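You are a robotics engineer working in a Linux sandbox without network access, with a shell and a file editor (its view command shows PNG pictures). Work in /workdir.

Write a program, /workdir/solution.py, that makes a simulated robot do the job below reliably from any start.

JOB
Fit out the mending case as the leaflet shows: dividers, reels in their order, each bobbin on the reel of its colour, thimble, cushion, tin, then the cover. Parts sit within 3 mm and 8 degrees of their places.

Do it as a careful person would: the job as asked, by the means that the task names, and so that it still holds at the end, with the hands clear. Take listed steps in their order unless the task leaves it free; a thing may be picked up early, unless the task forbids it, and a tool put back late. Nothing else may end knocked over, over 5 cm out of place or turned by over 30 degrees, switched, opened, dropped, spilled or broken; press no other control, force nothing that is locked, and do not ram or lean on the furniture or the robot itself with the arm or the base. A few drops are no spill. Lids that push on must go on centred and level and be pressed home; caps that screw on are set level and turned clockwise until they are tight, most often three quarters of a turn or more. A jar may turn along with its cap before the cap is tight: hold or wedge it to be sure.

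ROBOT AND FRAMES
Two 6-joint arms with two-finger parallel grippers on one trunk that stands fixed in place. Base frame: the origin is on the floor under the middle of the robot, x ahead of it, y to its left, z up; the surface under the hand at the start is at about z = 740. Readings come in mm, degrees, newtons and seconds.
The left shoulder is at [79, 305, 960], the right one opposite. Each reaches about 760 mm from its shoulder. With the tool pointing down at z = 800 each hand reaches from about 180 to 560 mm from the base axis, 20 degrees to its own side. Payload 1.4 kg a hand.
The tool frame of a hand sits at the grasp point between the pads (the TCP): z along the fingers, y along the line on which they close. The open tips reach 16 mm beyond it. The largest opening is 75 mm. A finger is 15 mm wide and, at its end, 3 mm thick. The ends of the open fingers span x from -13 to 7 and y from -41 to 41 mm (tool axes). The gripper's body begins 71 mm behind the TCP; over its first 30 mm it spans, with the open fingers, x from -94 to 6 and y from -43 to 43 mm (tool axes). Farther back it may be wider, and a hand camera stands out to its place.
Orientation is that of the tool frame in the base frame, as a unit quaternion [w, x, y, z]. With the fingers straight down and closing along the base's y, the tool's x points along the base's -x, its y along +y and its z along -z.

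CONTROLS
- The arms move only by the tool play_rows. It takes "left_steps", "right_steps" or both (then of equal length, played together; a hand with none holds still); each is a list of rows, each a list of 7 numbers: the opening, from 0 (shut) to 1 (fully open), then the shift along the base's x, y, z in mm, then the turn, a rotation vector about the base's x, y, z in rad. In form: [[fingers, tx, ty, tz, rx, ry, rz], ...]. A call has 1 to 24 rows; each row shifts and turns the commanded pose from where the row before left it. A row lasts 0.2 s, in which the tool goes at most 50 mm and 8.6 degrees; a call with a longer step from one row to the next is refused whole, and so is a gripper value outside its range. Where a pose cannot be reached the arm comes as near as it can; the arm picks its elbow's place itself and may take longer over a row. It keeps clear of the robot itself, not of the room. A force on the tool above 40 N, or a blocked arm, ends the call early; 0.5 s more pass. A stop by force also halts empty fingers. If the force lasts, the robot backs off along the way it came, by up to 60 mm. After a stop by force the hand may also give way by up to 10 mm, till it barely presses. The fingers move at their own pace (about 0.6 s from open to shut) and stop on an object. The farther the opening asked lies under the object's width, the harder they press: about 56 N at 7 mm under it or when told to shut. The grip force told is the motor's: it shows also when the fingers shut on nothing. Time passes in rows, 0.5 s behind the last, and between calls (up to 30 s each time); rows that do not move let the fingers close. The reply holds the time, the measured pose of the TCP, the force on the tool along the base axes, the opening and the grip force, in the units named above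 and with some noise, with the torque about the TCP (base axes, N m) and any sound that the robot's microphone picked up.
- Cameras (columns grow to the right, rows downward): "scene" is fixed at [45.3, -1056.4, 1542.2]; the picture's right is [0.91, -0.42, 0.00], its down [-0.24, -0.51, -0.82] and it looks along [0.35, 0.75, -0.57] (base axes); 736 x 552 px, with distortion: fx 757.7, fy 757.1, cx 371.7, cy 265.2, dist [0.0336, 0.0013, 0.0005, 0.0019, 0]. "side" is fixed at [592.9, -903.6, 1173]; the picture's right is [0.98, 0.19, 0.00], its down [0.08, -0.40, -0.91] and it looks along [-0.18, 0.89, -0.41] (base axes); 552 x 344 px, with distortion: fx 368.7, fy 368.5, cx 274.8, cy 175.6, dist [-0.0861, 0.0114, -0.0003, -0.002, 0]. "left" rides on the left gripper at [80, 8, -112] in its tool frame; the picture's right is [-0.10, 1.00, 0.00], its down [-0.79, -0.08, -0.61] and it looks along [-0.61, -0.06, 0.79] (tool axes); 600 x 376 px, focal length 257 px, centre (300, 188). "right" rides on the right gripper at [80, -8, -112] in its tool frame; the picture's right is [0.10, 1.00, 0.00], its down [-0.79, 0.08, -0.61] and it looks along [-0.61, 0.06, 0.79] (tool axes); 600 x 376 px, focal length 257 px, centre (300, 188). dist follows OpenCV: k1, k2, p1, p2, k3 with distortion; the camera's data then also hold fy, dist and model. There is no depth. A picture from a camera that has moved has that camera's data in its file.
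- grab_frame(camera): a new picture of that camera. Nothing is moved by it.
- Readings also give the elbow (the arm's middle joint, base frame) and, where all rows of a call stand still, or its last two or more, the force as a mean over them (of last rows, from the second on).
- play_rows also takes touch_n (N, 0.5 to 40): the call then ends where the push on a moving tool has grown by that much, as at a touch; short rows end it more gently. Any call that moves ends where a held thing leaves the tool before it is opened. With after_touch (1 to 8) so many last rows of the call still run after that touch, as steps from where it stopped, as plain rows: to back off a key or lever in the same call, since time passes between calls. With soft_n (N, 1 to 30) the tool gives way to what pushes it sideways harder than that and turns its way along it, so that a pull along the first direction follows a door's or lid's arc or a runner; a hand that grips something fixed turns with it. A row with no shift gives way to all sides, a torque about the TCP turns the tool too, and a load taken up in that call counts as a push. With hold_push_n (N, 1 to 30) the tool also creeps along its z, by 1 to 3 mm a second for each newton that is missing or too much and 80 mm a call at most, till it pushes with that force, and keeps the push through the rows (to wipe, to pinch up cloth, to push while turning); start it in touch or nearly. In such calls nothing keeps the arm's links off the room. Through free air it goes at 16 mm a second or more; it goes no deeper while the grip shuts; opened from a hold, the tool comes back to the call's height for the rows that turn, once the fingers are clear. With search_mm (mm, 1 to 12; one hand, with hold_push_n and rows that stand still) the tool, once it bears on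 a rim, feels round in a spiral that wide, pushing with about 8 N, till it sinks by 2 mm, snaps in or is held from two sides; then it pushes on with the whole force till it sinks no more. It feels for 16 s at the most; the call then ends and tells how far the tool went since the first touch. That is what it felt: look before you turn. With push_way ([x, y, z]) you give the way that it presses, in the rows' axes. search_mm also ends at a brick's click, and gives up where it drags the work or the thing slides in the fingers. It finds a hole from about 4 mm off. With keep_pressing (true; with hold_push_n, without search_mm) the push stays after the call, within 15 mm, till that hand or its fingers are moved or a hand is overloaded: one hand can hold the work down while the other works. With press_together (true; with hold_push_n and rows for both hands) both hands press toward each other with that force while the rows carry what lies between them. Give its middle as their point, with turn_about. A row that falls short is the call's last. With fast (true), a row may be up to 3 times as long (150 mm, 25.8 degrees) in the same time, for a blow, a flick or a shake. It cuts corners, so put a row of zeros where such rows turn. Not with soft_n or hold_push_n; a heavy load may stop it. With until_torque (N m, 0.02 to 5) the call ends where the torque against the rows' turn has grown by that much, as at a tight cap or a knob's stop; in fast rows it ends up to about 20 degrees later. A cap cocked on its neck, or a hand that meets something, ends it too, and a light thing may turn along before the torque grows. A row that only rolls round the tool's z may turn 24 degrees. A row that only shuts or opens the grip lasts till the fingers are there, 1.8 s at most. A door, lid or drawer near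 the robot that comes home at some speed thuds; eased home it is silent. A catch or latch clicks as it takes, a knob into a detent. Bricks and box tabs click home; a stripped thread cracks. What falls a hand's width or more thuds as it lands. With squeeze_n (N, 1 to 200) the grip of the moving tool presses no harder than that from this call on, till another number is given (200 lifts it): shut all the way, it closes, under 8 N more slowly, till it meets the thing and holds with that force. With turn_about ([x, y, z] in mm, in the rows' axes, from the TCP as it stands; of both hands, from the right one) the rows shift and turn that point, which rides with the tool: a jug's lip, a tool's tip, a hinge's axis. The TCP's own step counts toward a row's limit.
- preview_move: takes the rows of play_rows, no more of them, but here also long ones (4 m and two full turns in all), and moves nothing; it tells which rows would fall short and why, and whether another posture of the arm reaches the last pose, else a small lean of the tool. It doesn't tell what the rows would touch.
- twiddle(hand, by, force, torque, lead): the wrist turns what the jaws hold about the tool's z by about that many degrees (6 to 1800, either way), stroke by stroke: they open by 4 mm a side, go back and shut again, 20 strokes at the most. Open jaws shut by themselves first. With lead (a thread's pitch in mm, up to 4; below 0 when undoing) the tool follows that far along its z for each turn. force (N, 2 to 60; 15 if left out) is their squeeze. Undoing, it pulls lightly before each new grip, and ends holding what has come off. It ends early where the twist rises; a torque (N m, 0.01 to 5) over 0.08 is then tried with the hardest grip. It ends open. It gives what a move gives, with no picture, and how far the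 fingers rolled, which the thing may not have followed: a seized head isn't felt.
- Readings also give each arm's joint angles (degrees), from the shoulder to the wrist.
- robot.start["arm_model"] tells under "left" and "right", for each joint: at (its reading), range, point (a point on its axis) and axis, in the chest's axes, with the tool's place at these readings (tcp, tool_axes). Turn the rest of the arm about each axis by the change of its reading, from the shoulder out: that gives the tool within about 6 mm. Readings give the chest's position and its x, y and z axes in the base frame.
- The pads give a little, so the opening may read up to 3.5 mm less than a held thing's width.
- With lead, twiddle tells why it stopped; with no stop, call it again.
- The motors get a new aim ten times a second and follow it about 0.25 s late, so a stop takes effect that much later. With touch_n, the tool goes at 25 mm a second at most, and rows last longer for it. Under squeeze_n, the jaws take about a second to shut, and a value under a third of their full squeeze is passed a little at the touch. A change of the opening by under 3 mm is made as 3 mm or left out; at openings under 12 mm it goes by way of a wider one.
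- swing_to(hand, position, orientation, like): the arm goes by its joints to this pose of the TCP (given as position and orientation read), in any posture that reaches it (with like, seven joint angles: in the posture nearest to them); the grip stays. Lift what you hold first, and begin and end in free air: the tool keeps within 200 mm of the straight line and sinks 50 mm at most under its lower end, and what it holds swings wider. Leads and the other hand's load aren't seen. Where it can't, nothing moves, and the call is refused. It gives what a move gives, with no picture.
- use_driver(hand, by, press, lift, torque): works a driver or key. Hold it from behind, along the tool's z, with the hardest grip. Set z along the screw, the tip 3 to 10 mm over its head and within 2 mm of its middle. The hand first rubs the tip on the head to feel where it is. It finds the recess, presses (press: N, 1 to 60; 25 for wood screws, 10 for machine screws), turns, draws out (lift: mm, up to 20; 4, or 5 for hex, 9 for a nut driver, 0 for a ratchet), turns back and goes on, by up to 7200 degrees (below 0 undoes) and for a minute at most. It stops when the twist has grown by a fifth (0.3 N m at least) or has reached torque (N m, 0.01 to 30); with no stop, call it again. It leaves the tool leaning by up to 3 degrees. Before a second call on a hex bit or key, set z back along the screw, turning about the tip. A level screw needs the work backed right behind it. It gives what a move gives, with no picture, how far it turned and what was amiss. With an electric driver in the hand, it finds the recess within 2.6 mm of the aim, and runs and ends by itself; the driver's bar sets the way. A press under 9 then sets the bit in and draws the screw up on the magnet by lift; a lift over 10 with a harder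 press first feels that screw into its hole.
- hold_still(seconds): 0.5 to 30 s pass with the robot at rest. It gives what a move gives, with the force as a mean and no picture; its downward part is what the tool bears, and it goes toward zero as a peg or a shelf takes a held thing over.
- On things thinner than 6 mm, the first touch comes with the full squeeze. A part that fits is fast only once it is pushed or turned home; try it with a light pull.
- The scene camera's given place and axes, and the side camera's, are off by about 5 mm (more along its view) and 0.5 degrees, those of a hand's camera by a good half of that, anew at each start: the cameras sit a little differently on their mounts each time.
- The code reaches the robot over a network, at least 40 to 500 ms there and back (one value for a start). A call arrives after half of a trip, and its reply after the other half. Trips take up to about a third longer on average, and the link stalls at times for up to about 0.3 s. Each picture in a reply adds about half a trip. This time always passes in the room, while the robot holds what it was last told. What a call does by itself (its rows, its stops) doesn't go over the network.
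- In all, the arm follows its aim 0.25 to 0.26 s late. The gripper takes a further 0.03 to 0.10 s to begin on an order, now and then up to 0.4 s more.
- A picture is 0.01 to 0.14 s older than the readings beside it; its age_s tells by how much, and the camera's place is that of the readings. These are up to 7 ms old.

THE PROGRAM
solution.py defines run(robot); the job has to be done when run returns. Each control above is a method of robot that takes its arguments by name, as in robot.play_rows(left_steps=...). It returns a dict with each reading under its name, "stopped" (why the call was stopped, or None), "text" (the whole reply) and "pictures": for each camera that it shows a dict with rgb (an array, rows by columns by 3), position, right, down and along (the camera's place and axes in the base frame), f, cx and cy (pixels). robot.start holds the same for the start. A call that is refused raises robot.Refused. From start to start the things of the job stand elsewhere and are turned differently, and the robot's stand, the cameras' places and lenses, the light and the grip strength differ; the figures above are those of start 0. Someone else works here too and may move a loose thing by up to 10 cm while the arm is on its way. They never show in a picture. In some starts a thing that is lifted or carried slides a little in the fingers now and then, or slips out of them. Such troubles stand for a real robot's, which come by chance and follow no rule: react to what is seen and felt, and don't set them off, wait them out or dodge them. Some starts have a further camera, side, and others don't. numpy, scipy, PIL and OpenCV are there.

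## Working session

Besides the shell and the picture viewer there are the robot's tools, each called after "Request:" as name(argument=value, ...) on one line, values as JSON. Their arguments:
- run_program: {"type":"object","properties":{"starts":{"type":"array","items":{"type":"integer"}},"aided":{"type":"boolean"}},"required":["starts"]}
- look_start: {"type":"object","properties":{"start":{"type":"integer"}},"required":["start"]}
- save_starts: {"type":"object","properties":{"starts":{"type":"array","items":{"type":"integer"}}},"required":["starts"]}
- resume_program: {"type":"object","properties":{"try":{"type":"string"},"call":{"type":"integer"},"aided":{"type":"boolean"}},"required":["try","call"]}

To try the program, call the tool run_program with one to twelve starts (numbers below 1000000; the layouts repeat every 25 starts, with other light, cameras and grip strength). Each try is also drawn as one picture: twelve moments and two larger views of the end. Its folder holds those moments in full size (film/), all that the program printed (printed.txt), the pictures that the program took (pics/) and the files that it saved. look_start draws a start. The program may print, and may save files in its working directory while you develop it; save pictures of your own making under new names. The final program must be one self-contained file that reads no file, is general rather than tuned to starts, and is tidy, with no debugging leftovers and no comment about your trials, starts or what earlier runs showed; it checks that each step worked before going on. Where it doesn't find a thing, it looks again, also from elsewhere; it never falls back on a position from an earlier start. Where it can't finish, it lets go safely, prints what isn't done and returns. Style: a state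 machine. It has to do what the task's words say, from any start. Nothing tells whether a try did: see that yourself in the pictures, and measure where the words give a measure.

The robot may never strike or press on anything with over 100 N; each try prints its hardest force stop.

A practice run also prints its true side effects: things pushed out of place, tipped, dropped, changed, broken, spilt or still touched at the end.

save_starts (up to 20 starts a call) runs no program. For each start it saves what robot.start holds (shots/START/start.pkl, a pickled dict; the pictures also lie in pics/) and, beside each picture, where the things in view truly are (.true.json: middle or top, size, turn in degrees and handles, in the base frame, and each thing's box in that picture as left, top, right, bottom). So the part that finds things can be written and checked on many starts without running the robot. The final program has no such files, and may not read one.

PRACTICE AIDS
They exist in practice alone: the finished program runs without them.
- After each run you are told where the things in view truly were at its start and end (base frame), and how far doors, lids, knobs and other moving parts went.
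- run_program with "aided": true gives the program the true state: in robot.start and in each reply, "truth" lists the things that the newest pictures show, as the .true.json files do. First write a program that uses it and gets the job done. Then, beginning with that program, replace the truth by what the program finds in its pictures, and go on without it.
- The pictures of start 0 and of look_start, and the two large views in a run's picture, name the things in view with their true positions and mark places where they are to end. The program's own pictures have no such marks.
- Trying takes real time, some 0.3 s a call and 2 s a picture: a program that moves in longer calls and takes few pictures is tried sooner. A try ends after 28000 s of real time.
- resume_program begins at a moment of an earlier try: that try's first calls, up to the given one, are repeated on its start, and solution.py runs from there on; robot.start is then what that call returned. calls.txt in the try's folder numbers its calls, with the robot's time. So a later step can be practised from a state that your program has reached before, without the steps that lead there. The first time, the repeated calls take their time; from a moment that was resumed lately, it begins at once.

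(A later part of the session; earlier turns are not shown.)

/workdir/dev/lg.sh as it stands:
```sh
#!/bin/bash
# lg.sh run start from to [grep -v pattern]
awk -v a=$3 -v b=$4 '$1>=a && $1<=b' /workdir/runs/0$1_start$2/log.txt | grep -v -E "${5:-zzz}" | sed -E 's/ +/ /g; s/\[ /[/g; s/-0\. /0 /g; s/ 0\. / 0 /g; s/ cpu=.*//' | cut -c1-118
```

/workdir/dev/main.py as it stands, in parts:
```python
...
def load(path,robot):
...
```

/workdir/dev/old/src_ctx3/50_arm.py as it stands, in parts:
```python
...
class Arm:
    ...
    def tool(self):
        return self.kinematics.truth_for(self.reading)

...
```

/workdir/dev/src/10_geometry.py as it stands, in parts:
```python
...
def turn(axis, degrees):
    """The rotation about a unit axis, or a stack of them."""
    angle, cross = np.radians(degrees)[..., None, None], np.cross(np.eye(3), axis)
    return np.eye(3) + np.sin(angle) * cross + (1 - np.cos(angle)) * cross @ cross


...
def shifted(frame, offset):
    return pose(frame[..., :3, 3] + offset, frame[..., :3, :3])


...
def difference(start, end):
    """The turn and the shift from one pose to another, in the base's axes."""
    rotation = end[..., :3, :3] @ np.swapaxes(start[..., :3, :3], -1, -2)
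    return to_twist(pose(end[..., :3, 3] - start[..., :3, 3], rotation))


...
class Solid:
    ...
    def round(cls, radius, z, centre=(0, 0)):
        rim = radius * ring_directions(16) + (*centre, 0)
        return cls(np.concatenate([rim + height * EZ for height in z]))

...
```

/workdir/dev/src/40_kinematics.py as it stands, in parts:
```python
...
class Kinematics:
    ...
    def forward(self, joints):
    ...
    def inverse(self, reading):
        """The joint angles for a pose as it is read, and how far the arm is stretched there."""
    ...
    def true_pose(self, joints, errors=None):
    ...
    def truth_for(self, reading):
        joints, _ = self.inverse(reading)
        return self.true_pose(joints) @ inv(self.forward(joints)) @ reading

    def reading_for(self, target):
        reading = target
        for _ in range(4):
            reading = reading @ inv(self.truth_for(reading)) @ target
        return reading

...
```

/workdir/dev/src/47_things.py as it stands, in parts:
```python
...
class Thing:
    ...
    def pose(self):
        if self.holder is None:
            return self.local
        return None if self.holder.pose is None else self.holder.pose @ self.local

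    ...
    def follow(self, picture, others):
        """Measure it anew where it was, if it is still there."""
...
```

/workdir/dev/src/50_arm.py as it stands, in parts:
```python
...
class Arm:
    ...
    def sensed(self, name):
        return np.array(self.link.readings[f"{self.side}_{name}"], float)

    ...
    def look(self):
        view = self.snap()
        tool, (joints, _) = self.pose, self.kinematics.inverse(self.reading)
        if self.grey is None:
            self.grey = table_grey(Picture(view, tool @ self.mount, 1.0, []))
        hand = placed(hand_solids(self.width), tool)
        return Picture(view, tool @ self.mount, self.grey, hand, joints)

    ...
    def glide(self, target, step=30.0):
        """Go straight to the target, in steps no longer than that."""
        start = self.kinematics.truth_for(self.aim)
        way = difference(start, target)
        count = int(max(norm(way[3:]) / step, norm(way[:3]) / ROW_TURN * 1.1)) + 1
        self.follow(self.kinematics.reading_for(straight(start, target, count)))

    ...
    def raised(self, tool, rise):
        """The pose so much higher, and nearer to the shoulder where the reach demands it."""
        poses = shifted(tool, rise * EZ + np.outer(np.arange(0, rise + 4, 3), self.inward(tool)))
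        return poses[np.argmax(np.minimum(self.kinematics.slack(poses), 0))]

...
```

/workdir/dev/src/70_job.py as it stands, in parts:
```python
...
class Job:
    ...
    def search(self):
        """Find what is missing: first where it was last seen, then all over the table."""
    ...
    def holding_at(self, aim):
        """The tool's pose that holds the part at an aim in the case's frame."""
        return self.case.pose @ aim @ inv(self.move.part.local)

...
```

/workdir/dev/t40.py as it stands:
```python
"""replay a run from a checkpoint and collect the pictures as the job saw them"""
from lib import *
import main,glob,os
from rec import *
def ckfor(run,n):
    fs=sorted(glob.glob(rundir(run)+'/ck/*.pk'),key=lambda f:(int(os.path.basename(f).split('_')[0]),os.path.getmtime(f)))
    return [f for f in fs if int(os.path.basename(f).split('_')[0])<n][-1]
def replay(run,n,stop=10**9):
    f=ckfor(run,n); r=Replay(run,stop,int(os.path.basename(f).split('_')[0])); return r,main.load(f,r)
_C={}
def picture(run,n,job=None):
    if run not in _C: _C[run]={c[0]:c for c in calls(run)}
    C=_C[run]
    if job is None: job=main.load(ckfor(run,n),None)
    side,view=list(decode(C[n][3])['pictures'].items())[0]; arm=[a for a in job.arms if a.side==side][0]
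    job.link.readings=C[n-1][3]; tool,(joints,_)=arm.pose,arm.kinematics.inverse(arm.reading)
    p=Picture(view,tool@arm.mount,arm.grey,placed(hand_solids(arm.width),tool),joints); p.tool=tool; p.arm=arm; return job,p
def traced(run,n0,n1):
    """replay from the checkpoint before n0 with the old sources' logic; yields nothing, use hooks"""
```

View /workdir/v/a.png

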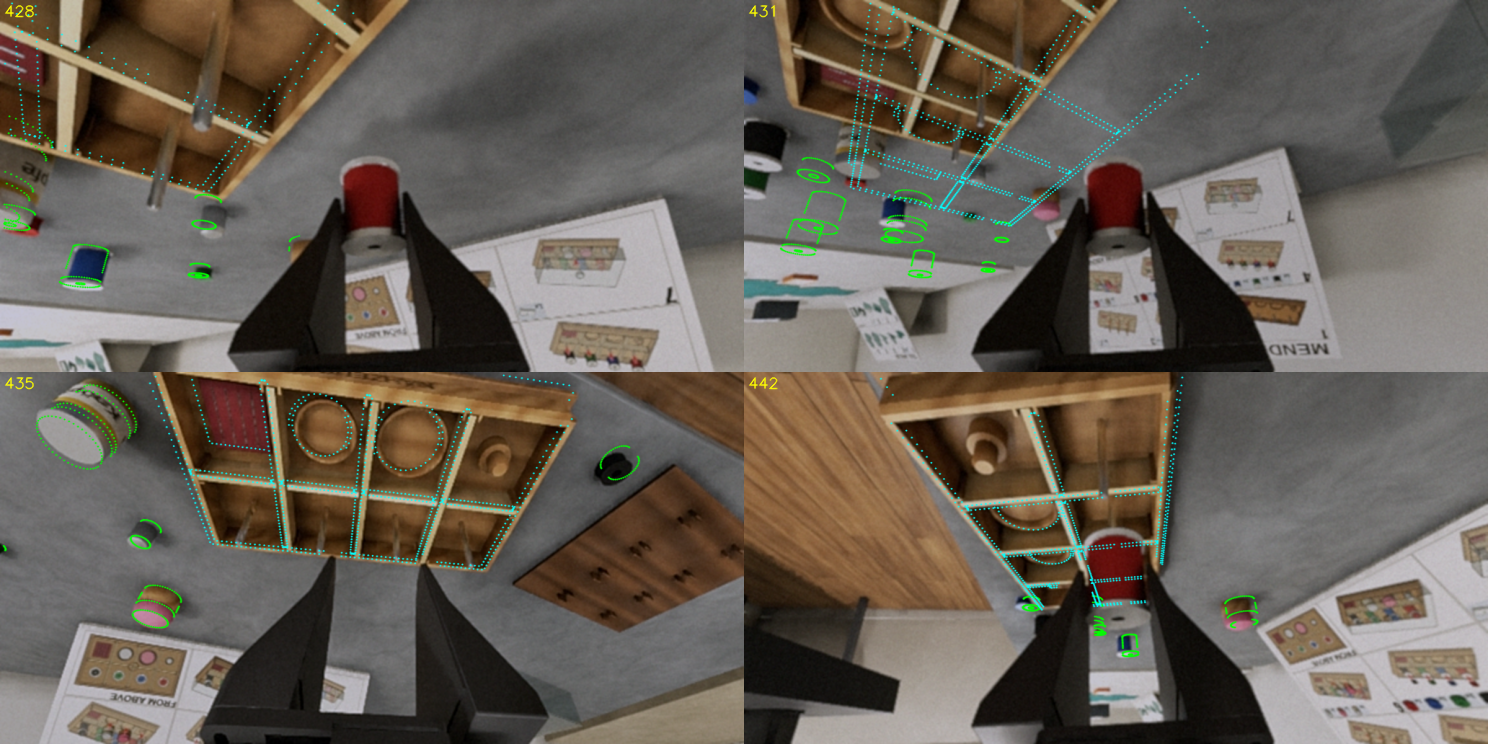

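```bash
cd /workdir/dev; cat > t83.py <<'E'
from t40 import *
job=main.load('/workdir/runs/035_start79/ck/428_SEAT.pk',None)
for n in (417,420,428,431,442,446,474,481,485,496,499,507):
    job,p=picture('035_start79',n,job)
    case=job.case; arm=p.arm; best=None
    for pitch in (range(-15,16,3) if n==431 else (0,)):
      for dz in ((-20,0,20) if n==431 else (0,)):
        T=p.tool@pose(-WRIST_TO_TCP)@pose((0,0,0),turn(EY,pitch))@pose(WRIST_TO_TCP); T=shifted(T,dz*EZ)
        guess=p.tool@inv(T)@case.pose
        f=Fit(p,case.model,guess,(5,5,5,20,20,20),(24,16,10,6,3,2),())
        if best is None or f.support>best.support: best=f
    true_tool=case.pose@inv(best.pose)@p.tool
    print(n,round(best.support,2),round(best.count),difference(p.tool,true_tool).round(1),p.joints.round(),(arm.kinematics.inverse(arm.kinematics.reading_for(true_tool))[0]-p.joints).round(1))
E
python t83.py
```

```text
417 0.94 175 [-0.5 -0.2 -0.2 -7.  -0.4 -1.2] [-28.  66.  35.  42.   2.   3.] [-0.2 -4.1  8.5 -4.8  0.3 -0.2]
420 0.84 206 [-0.3 -0.  -0.3 -8.2 -0.7 -0.9] [-28.  72.  34.  38.   2.   3.] [-0.3 -4.   8.3 -4.4  0.2 -0.2]
428 0.44 103 [ -3.9  -0.   -1.4  -1.2  -9.4 -13.5] [-28.  72.  31.  42.   1.   3.] [ 0.2 -1.8  7.5 -7.4  3.8 -0.3]
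431 0.82 437 [ -2.3  -6.3  -0.1  35.8 -16.3  37.2] [-20.  27. 100.  18.   7.  11.] [-0.4  0.6 -7.3 -0.2 -0.2 -0.3]
442 0.71 459 [-0.4  0.2  0.1  3.7 -1.2 -0.3] [-16.  35.  86.  38.  27.  59.] [ 0.1  0.9 -1.4  0.5  0.5 -0.1]
446 0.65 380 [-0.4  0.3  0.1  4.5 -0.3 -1. ] [-16.  35.  91.  33.  26.  59.] [ 0.3  1.2 -1.7  0.8  0.6  0.1]
474 0.85 144 [ 0.8  0.1  0.4  0.5 -2.8  5. ] [-11.  46.  82.  16.   2.   4.] [-0.6 -0.1 -1.1  1.4 -1.2 -0.5]
481 0.86 159 [-0.6 -0.1  0.   4.8 -6.8 -2.8] [-11.  43.  80.  20.   2.   4.] [-0.5  1.5 -1.8  0.2  0.3 -0.7]
485 0.9 271 [ 0.3  1.5  0.2 -6.3 -3.1 -5.6] [-12.  62.  41.  56.   1.   4.] [-0.5  0.4  0.4  0.7 -0.2 -0.6]
496 0.9 264 [ 0.2 -0.  -0.1 -5.2 -6.1  0. ] [-11.  64.  36.  59.   1.   4.] [-0.8 -2.1  4.  -1.9 -0.3 -0.7]
499 0.84 187 [ 1.   0.6 -0.1 -5.  -3.2  4.7] [-11.  68.  38.  53.   1.   5.] [-0.7 -0.7  0.3  1.2 -1.  -0.4]
507 0.86 207 [ 1.1  0.8  0.1 -1.7 -2.7  5.4] [-11.  64.  44.  50.   1.   5.] [-0.6  1.2 -3.7  3.5 -1.1 -0.5]
```

```bash
cd /workdir/dev; cat >> exps.py <<'E'

def true_joints(job,arm,log,tag):
    p=arm.look(); tool=arm.pose; case=job.case; best=None
    for d in (0,-4,-8,4):
        j=p.joints.copy(); j[2]+=d; T=arm.kinematics.true_pose(j)
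        f=Fit(p,case.model,tool@inv(T)@case.pose,(5,5,5,20,20,20),(24,16,10,6,3,2),())
        if best is None or f.support>best.support: best=f
    true_tool=case.pose@inv(best.pose)@tool
    log(tag,round(best.support,2),difference(tool,true_tool).round(1),p.joints.round(),(arm.kinematics.inverse(arm.kinematics.reading_for(true_tool))[0]-p.joints).round(1),arm.sensed('ft_force'))
def elbow(job,log):
    _,arm,part,_,_,seat,_=job.move
    job.go(arm,job.holding_at(shifted(seat,part.approach*EZ)))
    for k in range(3): true_joints(job,arm,log,f'still{k}')
    arm.glide(shifted(arm.pose,10*EZ)); true_joints(job,arm,log,'up')
    arm.glide(shifted(arm.pose,-10*EZ)); true_joints(job,arm,log,'down')
E
echo '{"ck":"/workdir/runs/035_start79/ck/428_SEAT.pk","exp":"elbow"}' > cfg.json; head -5 exps.py
```

```text
from lib import *
def truth(job,arm):
    r=job.link.robot.grab_frame(camera=arm.side)
    return {t['name']:t for t in r.get('truth',[])} if isinstance(r.get('truth'),list) else r.get('truth')
def thimble(job,log):
```

Request:
resume_program(try="035_start79", call=428)

```text
start 79: the program ran to its end; ended at 474 s after 13 calls; force stops 0; side effects: mc reel red is still touched; picture: runs/036_start79/film.png
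truly, at the start (base frame, mm): mending case middle [665.0, 64.0, 771.0], turned -33.0 degrees; long divider middle [551.0, 340.0, 758.0], turned -98.0 degrees; short divider middle [432.0, 358.0, 758.0], turned -98.0 degrees; short divider middle [472.0, 352.0, 758.0], turned -98.0 degrees; short divider middle [511.0, 346.0, 758.0], turned -98.0 degrees; red cotton reel middle [631.0, -191.0, 759.0], turned -146.0 degrees; red bobbin middle [534.0, -256.0, 746.0], turned -163.0 degrees; blue cotton reel middle [592.0, -301.0, 759.0], turned 93.0 degrees; blue bobbin middle [428.0, -140.0, 746.0], turned 64.0 degrees; green cotton reel middle [453.0, -288.0, 759.0], turned -54.0 degrees; green bobbin middle [699.0, -290.0, 746.0], turned -166.0 degrees; black cotton reel middle [470.0, -38.0, 759.0], turned -165.0 degrees; black bobbin middle [450.0, 102.0, 746.0], turned 116.0 degrees; thimble middle [620.0, -136.0, 751.0], turned -146.0 degrees; pin cushion middle [730.0, -137.0, 760.0], turned -78.0 degrees; button tin middle [507.0, -140.0, 763.0], turned 4.0 degrees
truly, at the end (base frame, mm): mending case middle [491.0, 41.0, 771.0], turned -77.0 degrees; long divider middle [491.0, 41.0, 760.0], turned 103.0 degrees; short divider middle [505.0, -17.0, 760.0], turned -167.0 degrees; short divider middle [491.0, 42.0, 760.0], turned -167.0 degrees; short divider middle [478.0, 100.0, 760.0], turned -167.0 degrees; red cotton reel middle [507.0, 130.0, 844.0], turned -133.0 degrees; red bobbin middle [534.0, -256.0, 746.0], turned -163.0 degrees; blue cotton reel middle [592.0, -301.0, 759.0], turned 93.0 degrees; blue bobbin middle [428.0, -140.0, 746.0], turned 64.0 degrees; green cotton reel middle [453.0, -288.0, 759.0], turned -54.0 degrees; green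 bobbin middle [699.0, -290.0, 746.0], turned -166.0 degrees; black cotton reel middle [451.0, -199.0, 759.0], turned 180.0 degrees; black bobbin middle [419.0, 218.0, 746.0], turned 132.0 degrees; thimble middle [620.0, -136.0, 751.0], turned -146.0 degrees; pin cushion middle [730.0, -137.0, 760.0], turned -78.0 degrees; button tin middle [507.0, -140.0, 763.0], turned 4.0 degrees
```

```bash
cd /workdir; cat runs/036_start79/log.txt; echo '{"until":"job.link.readings[\"time\"]>1700 or sum(job.setbacks.values())>9"}' > dev/cfg.json
```

```text
431 still0 0.81 [ -2.2  -6.1  -0.   35.8 -15.9  37. ] [-20.  27. 100.  17.   7.  11.] [-0.4  0.7 -7.4  0.1 -0.2 -0.3] [ 4.9 -1.  -0.8]
433 still1 0.8 [-0.1 -0.1  0.1  2.  -3.6 -2. ] [-20.  27. 100.  17.   7.  11.] [-0.4  0.7 -0.5 -0.4 -0.2 -0.4] [ 3.9 -2.1 -1.1]
435 still2 0.79 [-0.1 -0.1  0.1  2.1 -3.7 -2. ] [-20.  27. 101.  17.   7.  11.] [-0.4  0.7 -0.5 -0.4 -0.2 -0.4] [ 3.4 -2.3  0. ]
438 up 0.81 [-0.1 -0.3  0.1  2.3 -3.5 -1.9] [-20.  26. 100.  19.   7.  11.] [-0.4  0.6 -0.4 -0.5 -0.3 -0.4] [ 1.6 -0.9 -0.1]
441 down 0.81 [-0.2 -0.2  0.   2.7 -3.4 -1. ] [-20.  27. 101.  17.   7.  11.] [-0.3  0.6 -0.6 -0.3 -0.  -0.3] [ 0.2 -0.1  1.6]
```

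```bash
cd /workdir/dev; cat >> exps.py <<'E'
def elbow2(job,log):
    _,arm,part,_,_,seat,_=job.move
    far=arm.kinematics.truth_for(arm.aim); far=arm.raised(far,30); near=job.holding_at(shifted(seat,part.approach*EZ))
    arm.glide(far,10)
    def arc(a,b,count):
        ends=arm.kinematics.reading_for(np.array([a,b])); (first,last),_=arm.kinematics.inverse(ends)
        log('per row',((last-first)/count).round(1))
        return arm.kinematics.forward(np.linspace(first,last,count+1))[1:]
    for count in (5,6,8,11):
        arm.follow(arc(far,near,count)); true_joints(job,arm,log,f'near{count}'); true_joints(job,arm,log,f'   again')
        arm.follow(arc(near,far,count)); true_joints(job,arm,log,f'far{count}'); true_joints(job,arm,log,f'   again')
E
echo '{"ck":"/workdir/runs/035_start79/ck/428_SEAT.pk","exp":"elbow2"}' > cfg.json
```

```text
(no output)
```

Request:
resume_program(try="035_start79", call=428)

```text
start 79: the program ran to its end; ended at 504 s after 41 calls; force stops 0; side effects: mc reel red is still touched; picture: runs/037_start79/film.png
truly, at the start (base frame, mm): mending case middle [665.0, 64.0, 771.0], turned -33.0 degrees; long divider middle [551.0, 340.0, 758.0], turned -98.0 degrees; short divider middle [432.0, 358.0, 758.0], turned -98.0 degrees; short divider middle [472.0, 352.0, 758.0], turned -98.0 degrees; short divider middle [511.0, 346.0, 758.0], turned -98.0 degrees; red cotton reel middle [631.0, -191.0, 759.0], turned -146.0 degrees; red bobbin middle [534.0, -256.0, 746.0], turned -163.0 degrees; blue cotton reel middle [592.0, -301.0, 759.0], turned 93.0 degrees; blue bobbin middle [428.0, -140.0, 746.0], turned 64.0 degrees; green cotton reel middle [453.0, -288.0, 759.0], turned -54.0 degrees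; green bobbin middle [699.0, -290.0, 746.0], turned -166.0 degrees; black cotton reel middle [470.0, -38.0, 759.0], turned -165.0 degrees; black bobbin middle [450.0, 102.0, 746.0], turned 116.0 degrees; thimble middle [620.0, -136.0, 751.0], turned -146.0 degrees; pin cushion middle [730.0, -137.0, 760.0], turned -78.0 degrees; button tin middle [507.0, -140.0, 763.0], turned 4.0 degrees
truly, at the end (base frame, mm): mending case middle [491.0, 41.0, 771.0], turned -77.0 degrees; long divider middle [491.0, 41.0, 760.0], turned 103.0 degrees; short divider middle [505.0, -17.0, 760.0], turned -167.0 degrees; short divider middle [491.0, 42.0, 760.0], turned -167.0 degrees; short divider middle [478.0, 100.0, 760.0], turned -167.0 degrees; red cotton reel middle [608.0, 25.0, 828.0], turned -131.0 degrees; red bobbin middle [534.0, -256.0, 746.0], turned -163.0 degrees; blue cotton reel middle [592.0, -301.0, 759.0], turned 93.0 degrees; blue bobbin middle [428.0, -140.0, 746.0], turned 64.0 degrees; green cotton reel middle [453.0, -288.0, 759.0], turned -54.0 degrees; green bobbin middle [699.0, -290.0, 746.0], turned -166.0 degrees; black cotton reel middle [451.0, -199.0, 759.0], turned 180.0 degrees; black bobbin middle [419.0, 218.0, 746.0], turned 132.0 degrees; thimble middle [620.0, -136.0, 751.0], turned -146.0 degrees; pin cushion middle [730.0, -137.0, 760.0], turned -78.0 degrees; button tin middle [507.0, -140.0, 763.0], turned 4.0 degrees
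```

```bash
cd /workdir; cat runs/037_start79/log.txt | sed -E 's/ +/ /g'; echo '{"until":"job.link.readings[\"time\"]>1700 or sum(job.setbacks.values())>9"}' > dev/cfg.json
```

```text
429 per row [ 1.5 -8.1 13.6 -5.5 1.1 1.7]
432 near5 0.77 [ -1.2 -3.9 0. 22.5 -11.3 21.4] [-20. 27. 100. 17. 7. 11.] [-0.5 0.6 -4.6 -0.1 -0.4 -0.3] [ 4.2 -1.4 -1.5]
434 again 0.78 [-0. -0.1 -0. 2. -4.2 -1.9] [-20. 27. 100. 18. 7. 12.] [-0.5 0.7 -0.6 -0.3 -0.2 -0.4] [ 3.5 -1.2 -1.2]
434 per row [ -1.5 8.1 -13.6 5.5 -1.1 -1.7]
437 far5 0.9 [ 1.3 2.9 -0.3 -16. 4. -20. ] [-28. 66. 35. 43. 2. 3.] [-0.3 -1.6 6.7 -1.9 0.2 -0.1] [-7.1 3. -0.8]
439 again 0.93 [-0.5 -0.2 -0.2 -6.4 0.2 -1. ] [-28. 66. 34. 44. 2. 3.] [-0.2 -3.8 7.9 -4.4 0.3 -0.1] [-6.7 3.5 -0.4]
439 per row [ 1.2 -6.8 11.3 -4.6 0.9 1.4]
442 near6 0.83 [-0.6 -1.6 -0.2 10.1 -7.2 6.8] [-20. 26. 101. 18. 6. 11.] [-0.4 0.7 -2. -0.4 -0.1 -0.3] [ 2.8 -1.5 0.3]
444 again 0.8 [-0.1 -0.1 -0. 1.9 -4.4 -1.5] [-20. 26. 101. 18. 6. 11.] [-0.5 0.7 -0.7 -0.2 -0.2 -0.4] [ 3.1 -0.5 -0.2]
444 per row [ -1.2 6.8 -11.3 4.6 -0.9 -1.4]
447 far6 0.2 [ -3.8 -7.3 -0.4 21.6 -15.4 51.9] [-28. 69. 30. 46. 1. 3.] [-0.3 -0.1 -8.5 0.2 0.1 -0. ] [-6.1 3.9 0. ]
449 again 0.95 [ -0.3 -0.2 -0. -11.3 3.4 -2. ] [-28. 68. 30. 46. 2. 3.] [-0.2 -7.1 14.5 -7.7 0.1 -0.2] [-5.8 3. 0. ]
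449 per row [ 0.9 -5.1 8.5 -3.5 0.7 1. ]
452 near8 0.77 [ -1.4 -4.5 0.1 25.7 -13.2 25.9] [-20. 27. 100. 18. 7. 11.] [-0.6 0.5 -5.3 -0.1 -0.5 -0.4] [ 2.5 -1.6 -0.1]
454 again 0.79 [-0.1 -0.1 -0.1 1.9 -4.7 -1.6] [-20. 27. 100. 18. 6. 11.] [-0.5 0.7 -0.7 -0.2 -0.1 -0.4] [ 2.9 -0.8 0.6]
454 per row [-0.9 5.1 -8.5 3.5 -0.7 -1. ]
457 far8 0.85 [ 1.2 2.8 -0. -15.9 6. -19.2] [-28. 67. 34. 44. 2. 3.] [-0.1 -2.4 8.2 -2.7 0.1 -0.2] [-6.8 4. -0.7]
459 again 0.94 [-0.4 -0.2 0. -7.6 2.2 -1. ] [-28. 67. 33. 44. 2. 3.] [-0.1 -4.9 10. -5.4 0.2 -0.2] [-5.9 4.1 -0.3]
459 per row [ 0.7 -3.7 6.2 -2.5 0.5 0.8]
462 near11 0.79 [-0.2 -0.2 0. 2. -4.3 -1.7] [-20. 27. 101. 17. 7. 11.] [-0.4 0.6 -0.5 -0.5 -0.1 -0.4] [ 3.6 -1.2 -0.1]
464 again 0.8 [-0.2 -0.2 0. 2. -4.4 -1.8] [-20. 27. 101. 17. 7. 11.] [-0.4 0.7 -0.5 -0.5 -0.1 -0.4] [ 2.8 -1.3 -0.1]
464 per row [-0.7 3.7 -6.2 2.5 -0.5 -0.8]
467 far11 0.94 [-0.6 -0.3 0.1 -5.8 1.6 0.2] [-28. 67. 34. 44. 2. 3.] [-0. -4.3 8.6 -4.9 0.3 -0.3] [-5.9 3.6 0.1]
469 again 0.95 [-0.4 -0.2 0. -6.5 1.7 -0.8] [-28. 66. 34. 43. 2. 3.] [-0.1 -4.2 8.6 -4.7 0.2 -0.2] [-6.6 4. -1.1]
```

```bash
cd /workdir/dev; cat > t84.py <<'E'
import glob,re,numpy as np
rows=[]
for d in sorted(glob.glob('/workdir/runs/03[45]_start*')+glob.glob('/workdir/runs/026_start*')):
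    st=None
    for l in open(d+'/log.txt'):
        w=l.split()
        if len(w)>2 and w[1]=='STATE': st=w[2]
        m=re.match(r'(\d+)\s+fit case (\d) ([\d.]+) (\d+) \[(.*)\]',l)
        if m and st in('SEAT','CHECK','PULL_CASE'):
            v=np.array(m[5].split(),float); rows.append((d.split('/')[-1],int(m[1]),st,int(m[2]),float(m[3]),v))
print(len(rows))
for r in rows:
    if (r[4]<0.5 or np.linalg.norm(r[5][3:])>11 or np.abs(r[5][:2]).max()>1.5) and r[2]!='PULL_CASE': print(*r)
E
python t84.py | cut -c1-110 | head -50
```

```text
2711
026_start29 241 SEAT 3 0.17 [-0.  -0.4 -0.4  0.9  1.9 -2.4]
026_start29 241 SEAT 5 0.96 [-0.6  0.7 -0.2 -1.9 -5.1 -9.8]
026_start29 372 CHECK 3 0.45 [ 0.2 -0.  -0.  -0.5  1.8 -0.8]
026_start34 300 SEAT 3 0.3 [ 0.1 -0.7  0.  -0.2  0.3 -1. ]
035_start79 431 SEAT 3 0.06 [-0.1 -0.3 -0.4 -0.9  0.7  0.3]
035_start79 431 SEAT 5 0.08 [-0.1 -0.5 -1.2 -1.3  3.8  0.2]
035_start79 679 SEAT 3 0.34 [-0.2 -0.2 -0.3 -1.  -1.2 -0.6]
```

```bash
cd /workdir/dev; cat > t85.py <<'E'
import glob,re,numpy as np,collections
res=collections.defaultdict(list); fails=[]
for d in sorted(glob.glob('/workdir/runs/03[45]_start*')):
    L=[l for l in open(d+'/log.txt')]
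    groups=collections.defaultdict(list)
    for l in L:
        m=re.match(r'(\d+)\s+fit (.*) (\d) ([\d.]+) (\d+) \[(.*)\]',l)
        if m: groups[int(m[1]),m[2]].append(float(m[4]))
    for (n,name),s in groups.items():
        if len(s)==3 and name not in('case','rack'):
            k=re.sub(r' \d','',name); k=k if 'black' in k or 'divider' in k else k.split()[-1]
            res[k].append((max(s),d.split('/')[-1],n))
    part=None
    for l in L:
        m=re.search(r'STATE PICK (.*) (left|right) tilt (\S+)',l)
        if m: part=m.groups()
        if 'lower False' in l: fails.append((d.split('/')[-1],l.split()[0],*part,re.sub(' +',' ',l.split('False')[1].strip())))
for k,v in res.items():
    s=np.array([x[0] for x in v]); print(k,len(s),np.percentile(s,[2,10,50]).round(2),[(r[-2:],n) for q,r,n in v if q<0.45][:8])
for f in fails: print(*f)
E
python t85.py | cut -c1-220
```

```text
cushion 72 [0.35 0.41 0.6 ] [('38', 747), ('38', 759), ('42', 712), ('42', 715), ('46', 668), ('49', 625), ('49', 628), ('55', 859)]
long divider 52 [0.48 0.62 0.82] []
short divider 138 [0.47 0.54 0.8 ] [('48', 271), ('49', 291)]
reel 189 [0.16 0.66 0.76] [('79', 428), ('79', 442), ('79', 453), ('79', 461), ('79', 474)]
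black reel 73 [0.65 0.7  0.78] []
bobbin 253 [0.65 0.72 0.8 ] []
black bobbin 62 [0.2 1.  1. ] [('90', 637), ('90', 640)]
thimble 54 [0.43 0.46 0.62] [('37', 816), ('46', 621), ('47', 569)]
tin 54 [0.56 0.7  0.83] []
cover 85 [0.27 0.43 0.68] [('35', 774), ('35', 777), ('35', 816), ('42', 818), ('42', 821), ('46', 805), ('67', 831), ('79', 964)]
034_start35 813 cover left 25 [ 1.1 -1.3 -0. 6.1 6.2 18.9] F [-0.6 1.7 7.3]
034_start36 492 black reel right 15 [ 0.2 0.3 0.2 -0.4 1.3 10.3] F [ 0.3 -0.4 1.1]
034_start38 735 cushion right 15 [ 0. 0.1 0.1 0.1 -0. 6.7] F [-0.7 -1.5 10.7]
034_start38 744 cushion right 15 [ 0. 0.1 -0. 0.1 -0.5 6.3] F [ 0.1 -1.2 12. ]
034_start38 754 cushion right 15 [-0. 0. -0. 2.6 -0.3 7.7] F [-2.7 -2.8 14.3]
034_start46 491 red bobbin right 20 [-0. 0.1 -0.1 0.2 -0.3 11.4] F [ 0.3 -0.1 0.9]
034_start49 150 long divider left 15 [ 0.4 1. 0.5 -2.9 1.3 9.3] F [-2.7 1. 22. ]
035_start79 220 long divider left 15 [ 0.3 1.9 0.4 -4.9 0.3 13.5] F [-3.4 1.8 21.2]
035_start79 450 red reel left 30 [ 0.1 -0.1 -0.1 0.4 1.5 50.2] F [2.5 0.4 5.2]
035_start79 458 red reel left 30 [ 0. -0.2 -0.1 -0.7 0.6 50. ] F [1. 1. 5.1]
035_start79 469 red reel left 30 [-0. -0.3 0.4 1.7 1.1 49.4] F [2. 0.3 9.2]
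035_start90 420 green reel right 30 [ 0.1 -0.2 -0.2 -0. -0.1 36.6] F [0.4 0.2 0.9]
035_start90 431 green reel right 30 [ 0.3 0.1 -0. -0.6 0.6 10.3] F [-0.4 -0.2 1.5]
035_start90 734 cushion right 15 [-0. -0.2 0.2 0.5 -0.3 5.7] F [-1.6 -0.2 8. ]
035_start90 749 cushion right 15 [-0.8 -0.1 -0.3 1.4 -1.3 6.5] F [0.7 1.6 7.2]
035_start90 764 cushion right 15 [-0. -0.3 0.1 2. -1. 7. ] F [1.7 2.6 8. ]
```

```bash
cd /workdir/dev; ./lg.sh 35 90 700 800 "STATE PLAN|RECOVER" | grep -v "fit case" | head -60; cat src/30_models.py | sed -n 40,93p
```

```text
700 sight 1.2 [0 0.2 -0.1 0.6 -1.1 0.3] F [-2.2 -0.9 -0.5] w 16.5
704 sight 0.6 [0.1 0.1 -0.1 0.2 -0.6 -0.2] F [-0.2 -0.6 2.3] w 16.3
704 lower True [0.1 0.1 -0.1 0.2 -0.6 -0.2] F [-0.2 -0.6 2.3]
708 STATE CHECK t=818
710 fit thimble 3 0.72 27 [0.2 -0.2 0 0 -0.7 0.3]
710 PRINT in place: thimble
710 STATE PICK cushion right tilt 15 cost 40 from [395. -255.] yaw 15 to [-30. -33.] yaw 0 seat True t=820
714 fit cushion 3 0.77 74 [0 0 0 -2.5 -0.6 0.5]
717 fit cushion 3 0.83 79 [0 0 0 -0.9 0.7 0.4]
719 hold cushion [0 0 0.2 0.6 0.7 -0.1] F [2.4 0.9 0.8] w 39.9
723 fit cushion 3 0.76 69 [0. 0.4 0 -1.4 0.4 0.9]
723 fit cushion 3 0.27 24 [0 0.2 0 1.8 0.5 1.2]
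723 fit cushion 3 0.20 19 [0. 0 0 -0.7 0.5 0.3]
723 STATE SEAT t=834
726 fit cushion 3 0.79 72 [0. 0.4 0 -0.3 0 0.2]
726 fit cushion 3 0.21 18 [0. 0.1 0 1.8 0.3 1.3]
726 fit cushion 3 0.13 12 [0 0 0 0.3 0.1 0 ]
731 sight 0.7 [-0.1 0 0.2 0.4 -0.5 -0.7] F [-1.3 -0.5 0.4] w 39.9
734 sight 0.6 [0 -0.2 0.2 0.5 -0.3 5.7] F [-1.6 -0.2 8. ] w 40.0
734 lower False [0 -0.2 0.2 0.5 -0.3 5.7] F [-1.6 -0.2 8. ]
737 fit cushion 3 0.49 44 [0 -0.1 0 0.5 -0.1 0.4]
737 fit cushion 3 0.38 33 [-0.1 0 0. 2.2 0.5 1. ]
737 fit cushion 3 0.12 11 [0 0 0 0.4 -0.2 0 ]
741 sight 1.8 [0.2 -0.4 0.2 1.5 -0.9 0.3] F [0.2 -0.2 0.6] w 40.0
746 sight 1.4 [0. 0.3 -0.2 -0.7 -1.2 -1.1] F [0.3 0.2 -1. ] w 40.0
749 sight 1.9 [-0.8 -0.1 -0.3 1.4 -1.3 6.5] F [0.7 1.6 7.2] w 40.0
749 lower False [-0.8 -0.1 -0.3 1.4 -1.3 6.5] F [0.7 1.6 7.2]
752 fit cushion 3 0.53 48 [0 -0.1 0 0 0 0.1]
752 fit cushion 3 0.37 32 [-0.1 -0.1 0 1.7 0.5 0.8]
752 fit cushion 3 0.15 14 [0 0 0. -0.1 -0.3 0.2]
758 sight 2.9 [0 -0.3 0.2 1.6 2.4 3.5] F [-2.6 -1.2 -0.6] w 40.0
761 sight 0.8 [0.1 -0.1 0.1 0.8 0.1 1.3] F [0.3 0 -0.5] w 40.0
764 sight 2.3 [0 -0.3 0.1 2. -1. 7. ] F [1.7 2.6 8. ] w 40.0
764 lower False [0 -0.3 0.1 2. -1. 7. ] F [1.7 2.6 8. ]
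765 PRINT SEAT: the cushion does not go in
766 STATE PICK cushion right tilt 16 cost 1040 from [485. -15.] yaw 36 to [540. -120.] yaw 15 seat False t=875
766 STATE SET_DOWN t=875
769 fit cushion 3 0.53 47 [0 -0.3 0 0.1 -0.2 0.4]
769 fit cushion 3 0.33 29 [0 -0.3 0 2.6 0.2 0.7]
769 fit cushion 3 0.15 15 [0. 0 0 1.3 -0.1 0 ]
776 fit cushion 3 0.85 82 [0 0 0 2.6 -1.9 0.1]
776 STATE PICK cushion right tilt 15 cost 40 from [544. -121.] yaw 15 to [-30. -33.] yaw 0 seat True t=886
780 fit cushion 3 0.81 76 [0 0 0 -0.5 0.9 -0.1]
783 fit cushion 3 0.88 86 [0 0 0. -1. 0.1 -0.2]
786 hold cushion [0.1 -0.1 0 -0.1 -1.1 0.2] F [3.9 1.5 2.4] w 39.9
790 fit cushion 3 0.80 70 [0 0.2 0 -0.9 0.3 0 ]
790 fit cushion 3 0.50 43 [0 0.8 0 1.3 0.6 1.6]
790 fit cushion 3 0.17 16 [0. 0 0 0 0.4 0.1]
790 STATE SEAT t=900
793 fit cushion 3 0.89 79 [0 0.5 0 -0.2 0 -0.2]
793 fit cushion 3 0.41 36 [0 0.7 0 1.8 0.2 2.1]
793 fit cushion 3 0.18 17 [0 0 0. -0.7 0.1 0.2]
796 sight 1.0 [0.2 0.3 0 0.4 -0.9 -1.6] F [2.8 1.3 -1. ] w 39.9
799 sight 1.0 [0.1 -0.1 0 -0.7 -0.7 1.3] F [2.5 2.2 3. ] w 39.9
799 lower True [0.1 -0.1 0 -0.7 -0.7 1.3] F [2.5 2.2 3. ]
    for side in (-1, 1):
        x = side * half_length
        edges += 4 * [line((x, -1.5, 2), (x, 1.5, 2), EZ, PALE, (side * EX,), 1.5)]
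    return Model(edges, [Solid.box(*around_middle(half_length - 0.5, 1.5), (0, 23))])


LONG_DIVIDER, SHORT_DIVIDER = divider(119.7, (-60, 0, 60)), divider(63.7, ())
RACK = Model([rectangle((-100.3, 100.3), (-140.2, 20.2), 5.0, IN, ANY_CHANGE, (UP, IN))])


def far_rim(radius, z, colour):
    return circle((0, 0, z), radius, IN, colour, (UP, IN), 48)


def near_rim(radius, z, colour):
    return circle((0, 0, z), radius, IN, colour, (UP, OUT), 48)


def band(radius, z, colour):
    return circle((0, 0, z), radius, UP, colour, (OUT,), 48)


def bore(z):
    return circle((0, 0, z), 3.0, OUT, BRIGHT, (UP,), 16)


REEL = Model([far_rim(14.45, 38, BRIGHT), bore(38), band(14.3, 35, BRIGHT),
              band(13.4, 3.3, -BRIGHT)], flanks=[((13.4, 4), (13.4, 26), ANY_CHANGE)])
BLACK_BOBBIN = Model([far_rim(10.0, 12, -BRIGHT), band(10.1, 0.2, -BRIGHT)])
BOBBIN = Model([far_rim(10.4, 12, ANY_CHANGE), near_rim(10.4, 12, BRIGHT), bore(12),
                band(10.4, 0.2, ANY_CHANGE)])
THIMBLE = Model([far_rim(7.85, 20.9, BRIGHT), near_rim(7.85, 20.9, BRIGHT), band(9, 0, ANY_CHANGE)])
CUSHION = Model([circle((0, 0, 34.2), 18.1, IN, PINK, ((0.35, 1), IN), 48),
                 circle((0, 0, 34.2), 18.1, IN, BRIGHT, ((-0.35, 1), OUT), 48),
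                 band(20.5, 22.3, PINK), band(20.4, -0.3, WOODY)],
                flanks=[((20.5, 5), (20.5, 16), WOODY)])
TIN = Model([far_rim(16.2, 46, ANY_CHANGE), near_rim(16.2, 46, ANY_CHANGE), band(17, 35.5, -YELLOW),
             band(17, 30.2, YELLOW), band(17, 10.2, -YELLOW), band(17, 1.0, YELLOW)])

COVER_HEIGHT, KNOB_TOP = 62.0, 84.0


def cover(emphasis):
    """The knob's edges count so many times; from low down they alone tell how far off it is."""
    return Model([rectangle(*around_middle(130, 74.3), COVER_HEIGHT, IN, BRIGHT, (UP, IN), 6),
                  rectangle(*around_middle(130, 74), 0, UP, BRIGHT, (OUT,), 6),
                  rectangle(*around_middle(128, 72.3), 0, UP, BRIGHT, (IN,), 6),
                  *emphasis * [circle((0, 0, 82.8), 11.9, IN, BRIGHT, (UP, IN), 24),
                               circle((0, 0, 83.2), 11.5, DOWN, BRIGHT, (DOWN, OUT), 24)]],
                 [Solid.round(11.6, (72.5, 82))],
                 emphasis * [((12.4, 72.5), (12.4, 82), BRIGHT), ((7.6, 63), (7.6, 67.5), BRIGHT)])


COVER, COVER_BY_ITS_KNOB = cover(1), cover(6)
```

```bash
cd /workdir/dev; cat src/20_vision.py
```

```text
# ---------------------------------------------------------------- pictures and edge fitting

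# Mixes of red, green and blue, in units of the table's grey, that rise across an edge.
BRIGHT = np.array([0.4, 0.5, 0.1])
WOODY = np.array([0.9, 0.1, -0.9])
LIT_WOOD = np.array([0.9, 0.25, -0.65])
CRIMSON = np.array([0.6, -1.0, 0.2])
PALE = np.array([-0.5, 1.5, -0.3])
YELLOW = np.array([0.5, 0.4, -0.9])
PINK = np.array([0.9, -1.1, 0.3])
ANY_CHANGE = np.zeros(3)

# Colours, as ranges of warmth, greenness and brightness.
COLOURS = {
    "red": ((0.9, 9), (-9, -0.38), (-9, 9)),
    "blue": ((-9, -0.6), (-9, 9), (-9, 9)),
    "green": ((-0.5, 0.45), (0.38, 9), (-9, 9)),
    "black": ((-0.4, 0.55), (-0.2, 0.2), (-9, -0.9)),
    "pink": ((0.1, 0.75), (-0.7, -0.2), (-9, 9)),
    "yellow": ((0.45, 9), (0.13, 9), (-9, 9)),
    "wood": ((0.3, 1.7), (-0.15, 0.3), (-2, 9)),
    "white": ((-0.2, 0.25), (-0.1, 0.1), (0.22, 9)),
    "shiny": ((-0.2, 0.3), (-0.1, 0.1), (0.1, 9)),
    "steel": ((-0.15, 0.3), (-0.1, 0.1), (-1.3, -0.2)),
}


def shades(colours):
    """Warmth, greenness and brightness, each as a logarithm that is 0 on the table."""
    red, green, blue = np.moveaxis(np.log(np.maximum(colours, 0.06)), -1, 0)
    return red - blue, green - (red + blue) / 2, (red + green + blue) / 3


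class Picture:
    """A hand camera's picture, scaled so that the table is grey 1, with the camera's pose."""

    def __init__(self, data, camera, grey, hand, joints=None):
        self.rgb = (data["rgb"] / grey).astype(np.float32)
        self.smooth = cv2.GaussianBlur(self.rgb, (0, 0), 0.6)
        self.camera, self.eye, self.to_camera = camera, camera[:3, 3], inv(camera)
        self.focal, self.centre = data["f"], np.array([data["cx"], data["cy"]]) - 0.5
        self.size = np.array(self.rgb.shape[1::-1])
        self.hand, self.joints = hand, joints
        self.softness, self.faint = 0.5, 0.06

    def colours(self):
        values = np.dstack(shades(self.smooth))
        around = np.clip(100 * values[::4, ::4, 2] + 40, 0, 85).astype(np.uint8)
        values[..., 2] -= cv2.resize(cv2.medianBlur(around, 25), self.size) / 100 - 0.4
        return {name: cv2.inRange(values, *np.array(ranges, float).T) > 0
                for name, ranges in COLOURS.items()}

    def greyish(self):
        warmth, greenness, brightness = shades(cv2.GaussianBlur(self.rgb, (0, 0), 1.2))
        grey = (np.abs(warmth) < 0.3) & (np.abs(greenness) < 0.2) & (np.abs(brightness) < 0.7)
        return cv2.erode(grey.astype(np.uint8), np.ones((3, 3), np.uint8)) > 0

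    def tint(self, blur):
        """How much greener than the table its greyish parts are, which shows clear plastic."""
        greyish = self.rgb * self.greyish[..., None]
        red, green, _ = cv2.split(cv2.GaussianBlur(greyish, (0, 0), blur))
        return np.log((green + 1e-3) / (red + 1e-3))

    def tinted(self):
        """The same picture with its tint for brightness, in which edges are soft and faint."""
        other = copy.copy(self)
        other.smooth, other.softness, other.faint = cv2.merge([self.tint(2.2)] * 3), 1.6, 0.002
        return other

    def project(self, points):
        local = apply(self.to_camera, points)
        return local[..., :2] / np.maximum(local[..., 2:], 1.0) * self.focal + self.centre

    def on_plane(self, pixels, z):
        flat = (np.asarray(pixels, float) - self.centre) / self.focal
        rays = np.concatenate([flat, np.ones_like(flat[..., :1])], -1) @ self.camera[:3, :3].T
        return self.eye + rays * (z - self.eye[2]) / np.minimum(rays[..., 2:], -1e-3)

    def shows(self, points, others=(), margin=1.5):
        """Which points lie inside the picture and behind neither the hand nor the others."""
        pixels = self.project(points)
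        shown = ((pixels > 2) & (pixels < self.size - 3)).all(1)
        for solid in [*self.hand, *others]:
            if shown.any():
                shown[shown] = ~solid.hides(points[shown], self.eye, margin)
        return shown

    def sample(self, pixels, image=None):
        pixels = pixels.astype(np.float32)
        return cv2.remap(self.smooth if image is None else image, pixels[..., 0], pixels[..., 1],
                         cv2.INTER_CUBIC, borderMode=cv2.BORDER_REPLICATE)

    def pick(self, image, points):
        """The image's values at the points; its border stands for all that lies outside."""
        pixels = np.clip(self.project(points) + 0.5, 0, self.size - 1).astype(np.int32)
        return image[pixels[..., 1], pixels[..., 0]]

    def open_view(self, others):
        """The pixels that neither the hand nor the others take up."""
        return np.pad(~self.mask([*self.hand, *others], 2)[1:-1, 1:-1], 1)

    def mask(self, solids, grow=0):
        mask = np.zeros(self.size[::-1], np.uint8)
        for solid in solids:
            if apply(self.to_camera, solid.corners)[:, 2].min() > 5:
                outline = cv2.convexHull(self.project(solid.corners).round().astype(np.int32))
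                cv2.fillConvexPoly(mask, outline, 1)
        return cv2.dilate(mask, np.ones((2 * grow + 1,) * 2, np.uint8)) > 0


def edge_samples(points, along, inward, colour, faces):
    """Rows of: point, step to the next, way into its face, colour mix, two normals to be faced."""
    fields = np.broadcast_arrays(points, along, inward, colour, faces[0], faces[-1])
    return np.stack(fields, 1).astype(float)


def line(start, end, inward, colour, faces=(EZ,), step=4.0):
    start, end = np.array(start, float), np.array(end, float)
    count = max(1, round(norm(end - start) / step))
    points = start + np.outer((np.arange(count) + 0.5) / count, end - start)
    return edge_samples(points, (end - start) / count, inward, colour, faces)


def circle(centre, radius, inward, colour, faces=((0, 1),), count=36):
    """A level circle; inward and the normals are given as (outward, upward) pairs."""
    out = ring_directions(count)
    inward, *faces = [a * out + b * EZ for a, b in (inward, *faces)]
    along = np.cross(EZ, out) * 2 * np.pi * radius / count
    return edge_samples(centre + radius * out, along, inward, colour, faces)


def rectangle(x, y, z, inward, colour, faces=((0, 1),), step=4.0):
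    """A level rectangle; inward and the normals are given as (outward, upward) pairs."""
    corners = [(x[0], y[0], z), (x[1], y[0], z), (x[1], y[1], z), (x[0], y[1], z)]
    sides = []
    for k, out in enumerate((-EY, EX, EY, -EX)):
        way, *normals = [a * out + b * EZ for a, b in (inward, *faces)]
        sides.append(line(corners[k], corners[(k + 1) % 4], way, colour, normals, step))
    return np.concatenate(sides)


class Model:
    """A rigid thing: its edges, the solids that hide some of them, and its round flanks."""

    def __init__(self, edges, solids=(), flanks=()):
        self.edges, self.solids, self.flanks = np.concatenate(edges), list(solids), flanks

    def joined(self, other, frame):
        """This model with another one standing at the frame."""
        edges = other.edges.copy()
        edges[:, [0, 1, 2, 4, 5]] = edges[:, [0, 1, 2, 4, 5]] @ frame[:3, :3].T
        edges[:, 0] += frame[:3, 3]
        return Model([self.edges, edges], self.solids + placed(other.solids, frame), self.flanks)

    def edges_seen_from(self, eye):
        edges = [self.edges]
        for (r0, z0), (r1, z1), colour in self.flanks:
            spread = np.degrees(np.arccos(min(1.0, r0 / max(norm(eye[:2]), 1e-6))))
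            for side in (-1, 1):
                out = turn(EZ, side * spread) @ unit(eye * (1, 1, 0))
                edges.append(line(r0 * out + z0 * EZ, r1 * out + z1 * EZ, -out, colour,
                                  (unit(eye),), 2.0))
        edges = np.concatenate(edges)
        facing = (edges[:, 4:] * unit(eye - edges[:, 0])[:, None]).sum(2)
        edges = edges[(facing > 0.02).all(1)]
        for solid in self.solids:
            edges = edges[~solid.hides(edges[:, 0], eye)]
        return edges


def find_edges(picture, edges, frame, reach):
    """Search up to reach pixels across each edge sample: place, normal, strength, worth."""
    pixels, along, inward = (picture.project(apply(frame, edges[:, 0] + 0.1 * way))
                             for way in (0, edges[:, 1], edges[:, 2]))
    length, along = 10 * norm(along - pixels, axis=1), unit(along - pixels)
    normal = along[:, ::-1] * (-1, 1)
    normal *= np.where(((inward - pixels) * normal).sum(1) < 0, -1, 1)[:, None]
    step = 0.25 if reach < 5 else 0.5
    across = np.arange(-reach - 1, reach + 1.01, step)
    smear = np.clip(length, 1.5, 6 * picture.softness ** 2)[:, None] * along
    profile = np.mean([picture.sample((pixels + k * smear)[:, None]
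                                      + across[:, None] * normal[:, None])
                       for k in np.linspace(-1, 1, round(6 * picture.softness))], 0)
    span = round(1 / step)
    change, across = profile[:, span:] - profile[:, :-span], across[span // 2:-span // 2]
    rise = np.where(edges[:, 3].any(1)[:, None], (change * edges[:, None, 3]).sum(2),
                    norm(change, axis=2) / np.sqrt(3))
    low, mid, high = rise[:, :-2], rise[:, 1:-1], rise[:, 2:]
    merit = np.where((mid >= low) & (mid > high), np.maximum(mid, 0), 0)
    best = (np.arange(len(edges)), np.argmax(merit * np.exp(-(across[1:-1] / reach) ** 2), 1))
    bend = np.minimum(low[best] - 2 * mid[best] + high[best], -1e-9)
    offset = across[1:-1][best[1]] + step * np.clip((low[best] - high[best]) / bend / 2, -1, 1)
    return pixels + offset[:, None] * normal, normal, merit[best], np.minimum(1, length / 2.5)


class Fit:
    """A model's pose, fitted to the edges in a picture.

    spread is how far the guess may be off (degrees, mm) at the pivot, a frame in the model's own;
    support is the share of the edge samples in view that were found, and count their number.
    """

    def __init__(self, picture, model, guess, spread, reaches, others=(), pivot=np.eye(4)):
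        self.pose, self.support, self.count = guess, 0.0, 0.0
        self.information = np.zeros((6, 6))
        prior = twists_into(pivot).T / np.square(spread) @ twists_into(pivot)
        for reach in reaches:
            edges = model.edges_seen_from(apply(inv(self.pose), picture.eye))
            edges = edges[picture.shows(apply(self.pose, edges[:, 0]), others)]
            if not len(edges):
                self.support = self.count = 0.0
                return
            pixels, normal, strength, worth = find_edges(picture, edges, self.pose, reach)
            trust = worth * np.clip(strength / picture.faint - 0.5, 0, 2.5) / 2.5
            for scale in np.maximum(picture.softness, reach * np.array([0.5, 0.3, 0.2, 0.15])):
                error, slope = self.errors(picture, edges[:, 0], pixels, normal)
                weight = trust / (1 + (error / scale) ** 2) ** 2 / max(1.0, 2 * scale) ** 2
                self.information = (slope.T * weight) @ slope
                pull = slope.T @ (weight * error) + prior @ to_twist(inv(guess) @ self.pose)
                self.pose = self.pose @ from_twist(-np.linalg.solve(self.information + prior, pull))
            found = (np.abs(error) < 1.4 * picture.softness) & (strength > picture.faint)
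            self.count = worth[found].sum()
            self.support = self.count / worth.sum()

    def errors(self, picture, points, pixels, normal):
        """How far the points lie off their edges, and how that changes with the pose."""
        to_camera = picture.to_camera @ self.pose
        local = apply(to_camera, points)
        flat = local[:, :2] / local[:, 2:]
        error = ((flat * picture.focal + picture.centre - pixels) * normal).sum(1)
        push = np.c_[normal, -(flat * normal).sum(1)] * picture.focal / local[:, 2:]
        push = push @ to_camera[:3, :3]
        return error, np.c_[np.radians(np.cross(points, push)), push]
```

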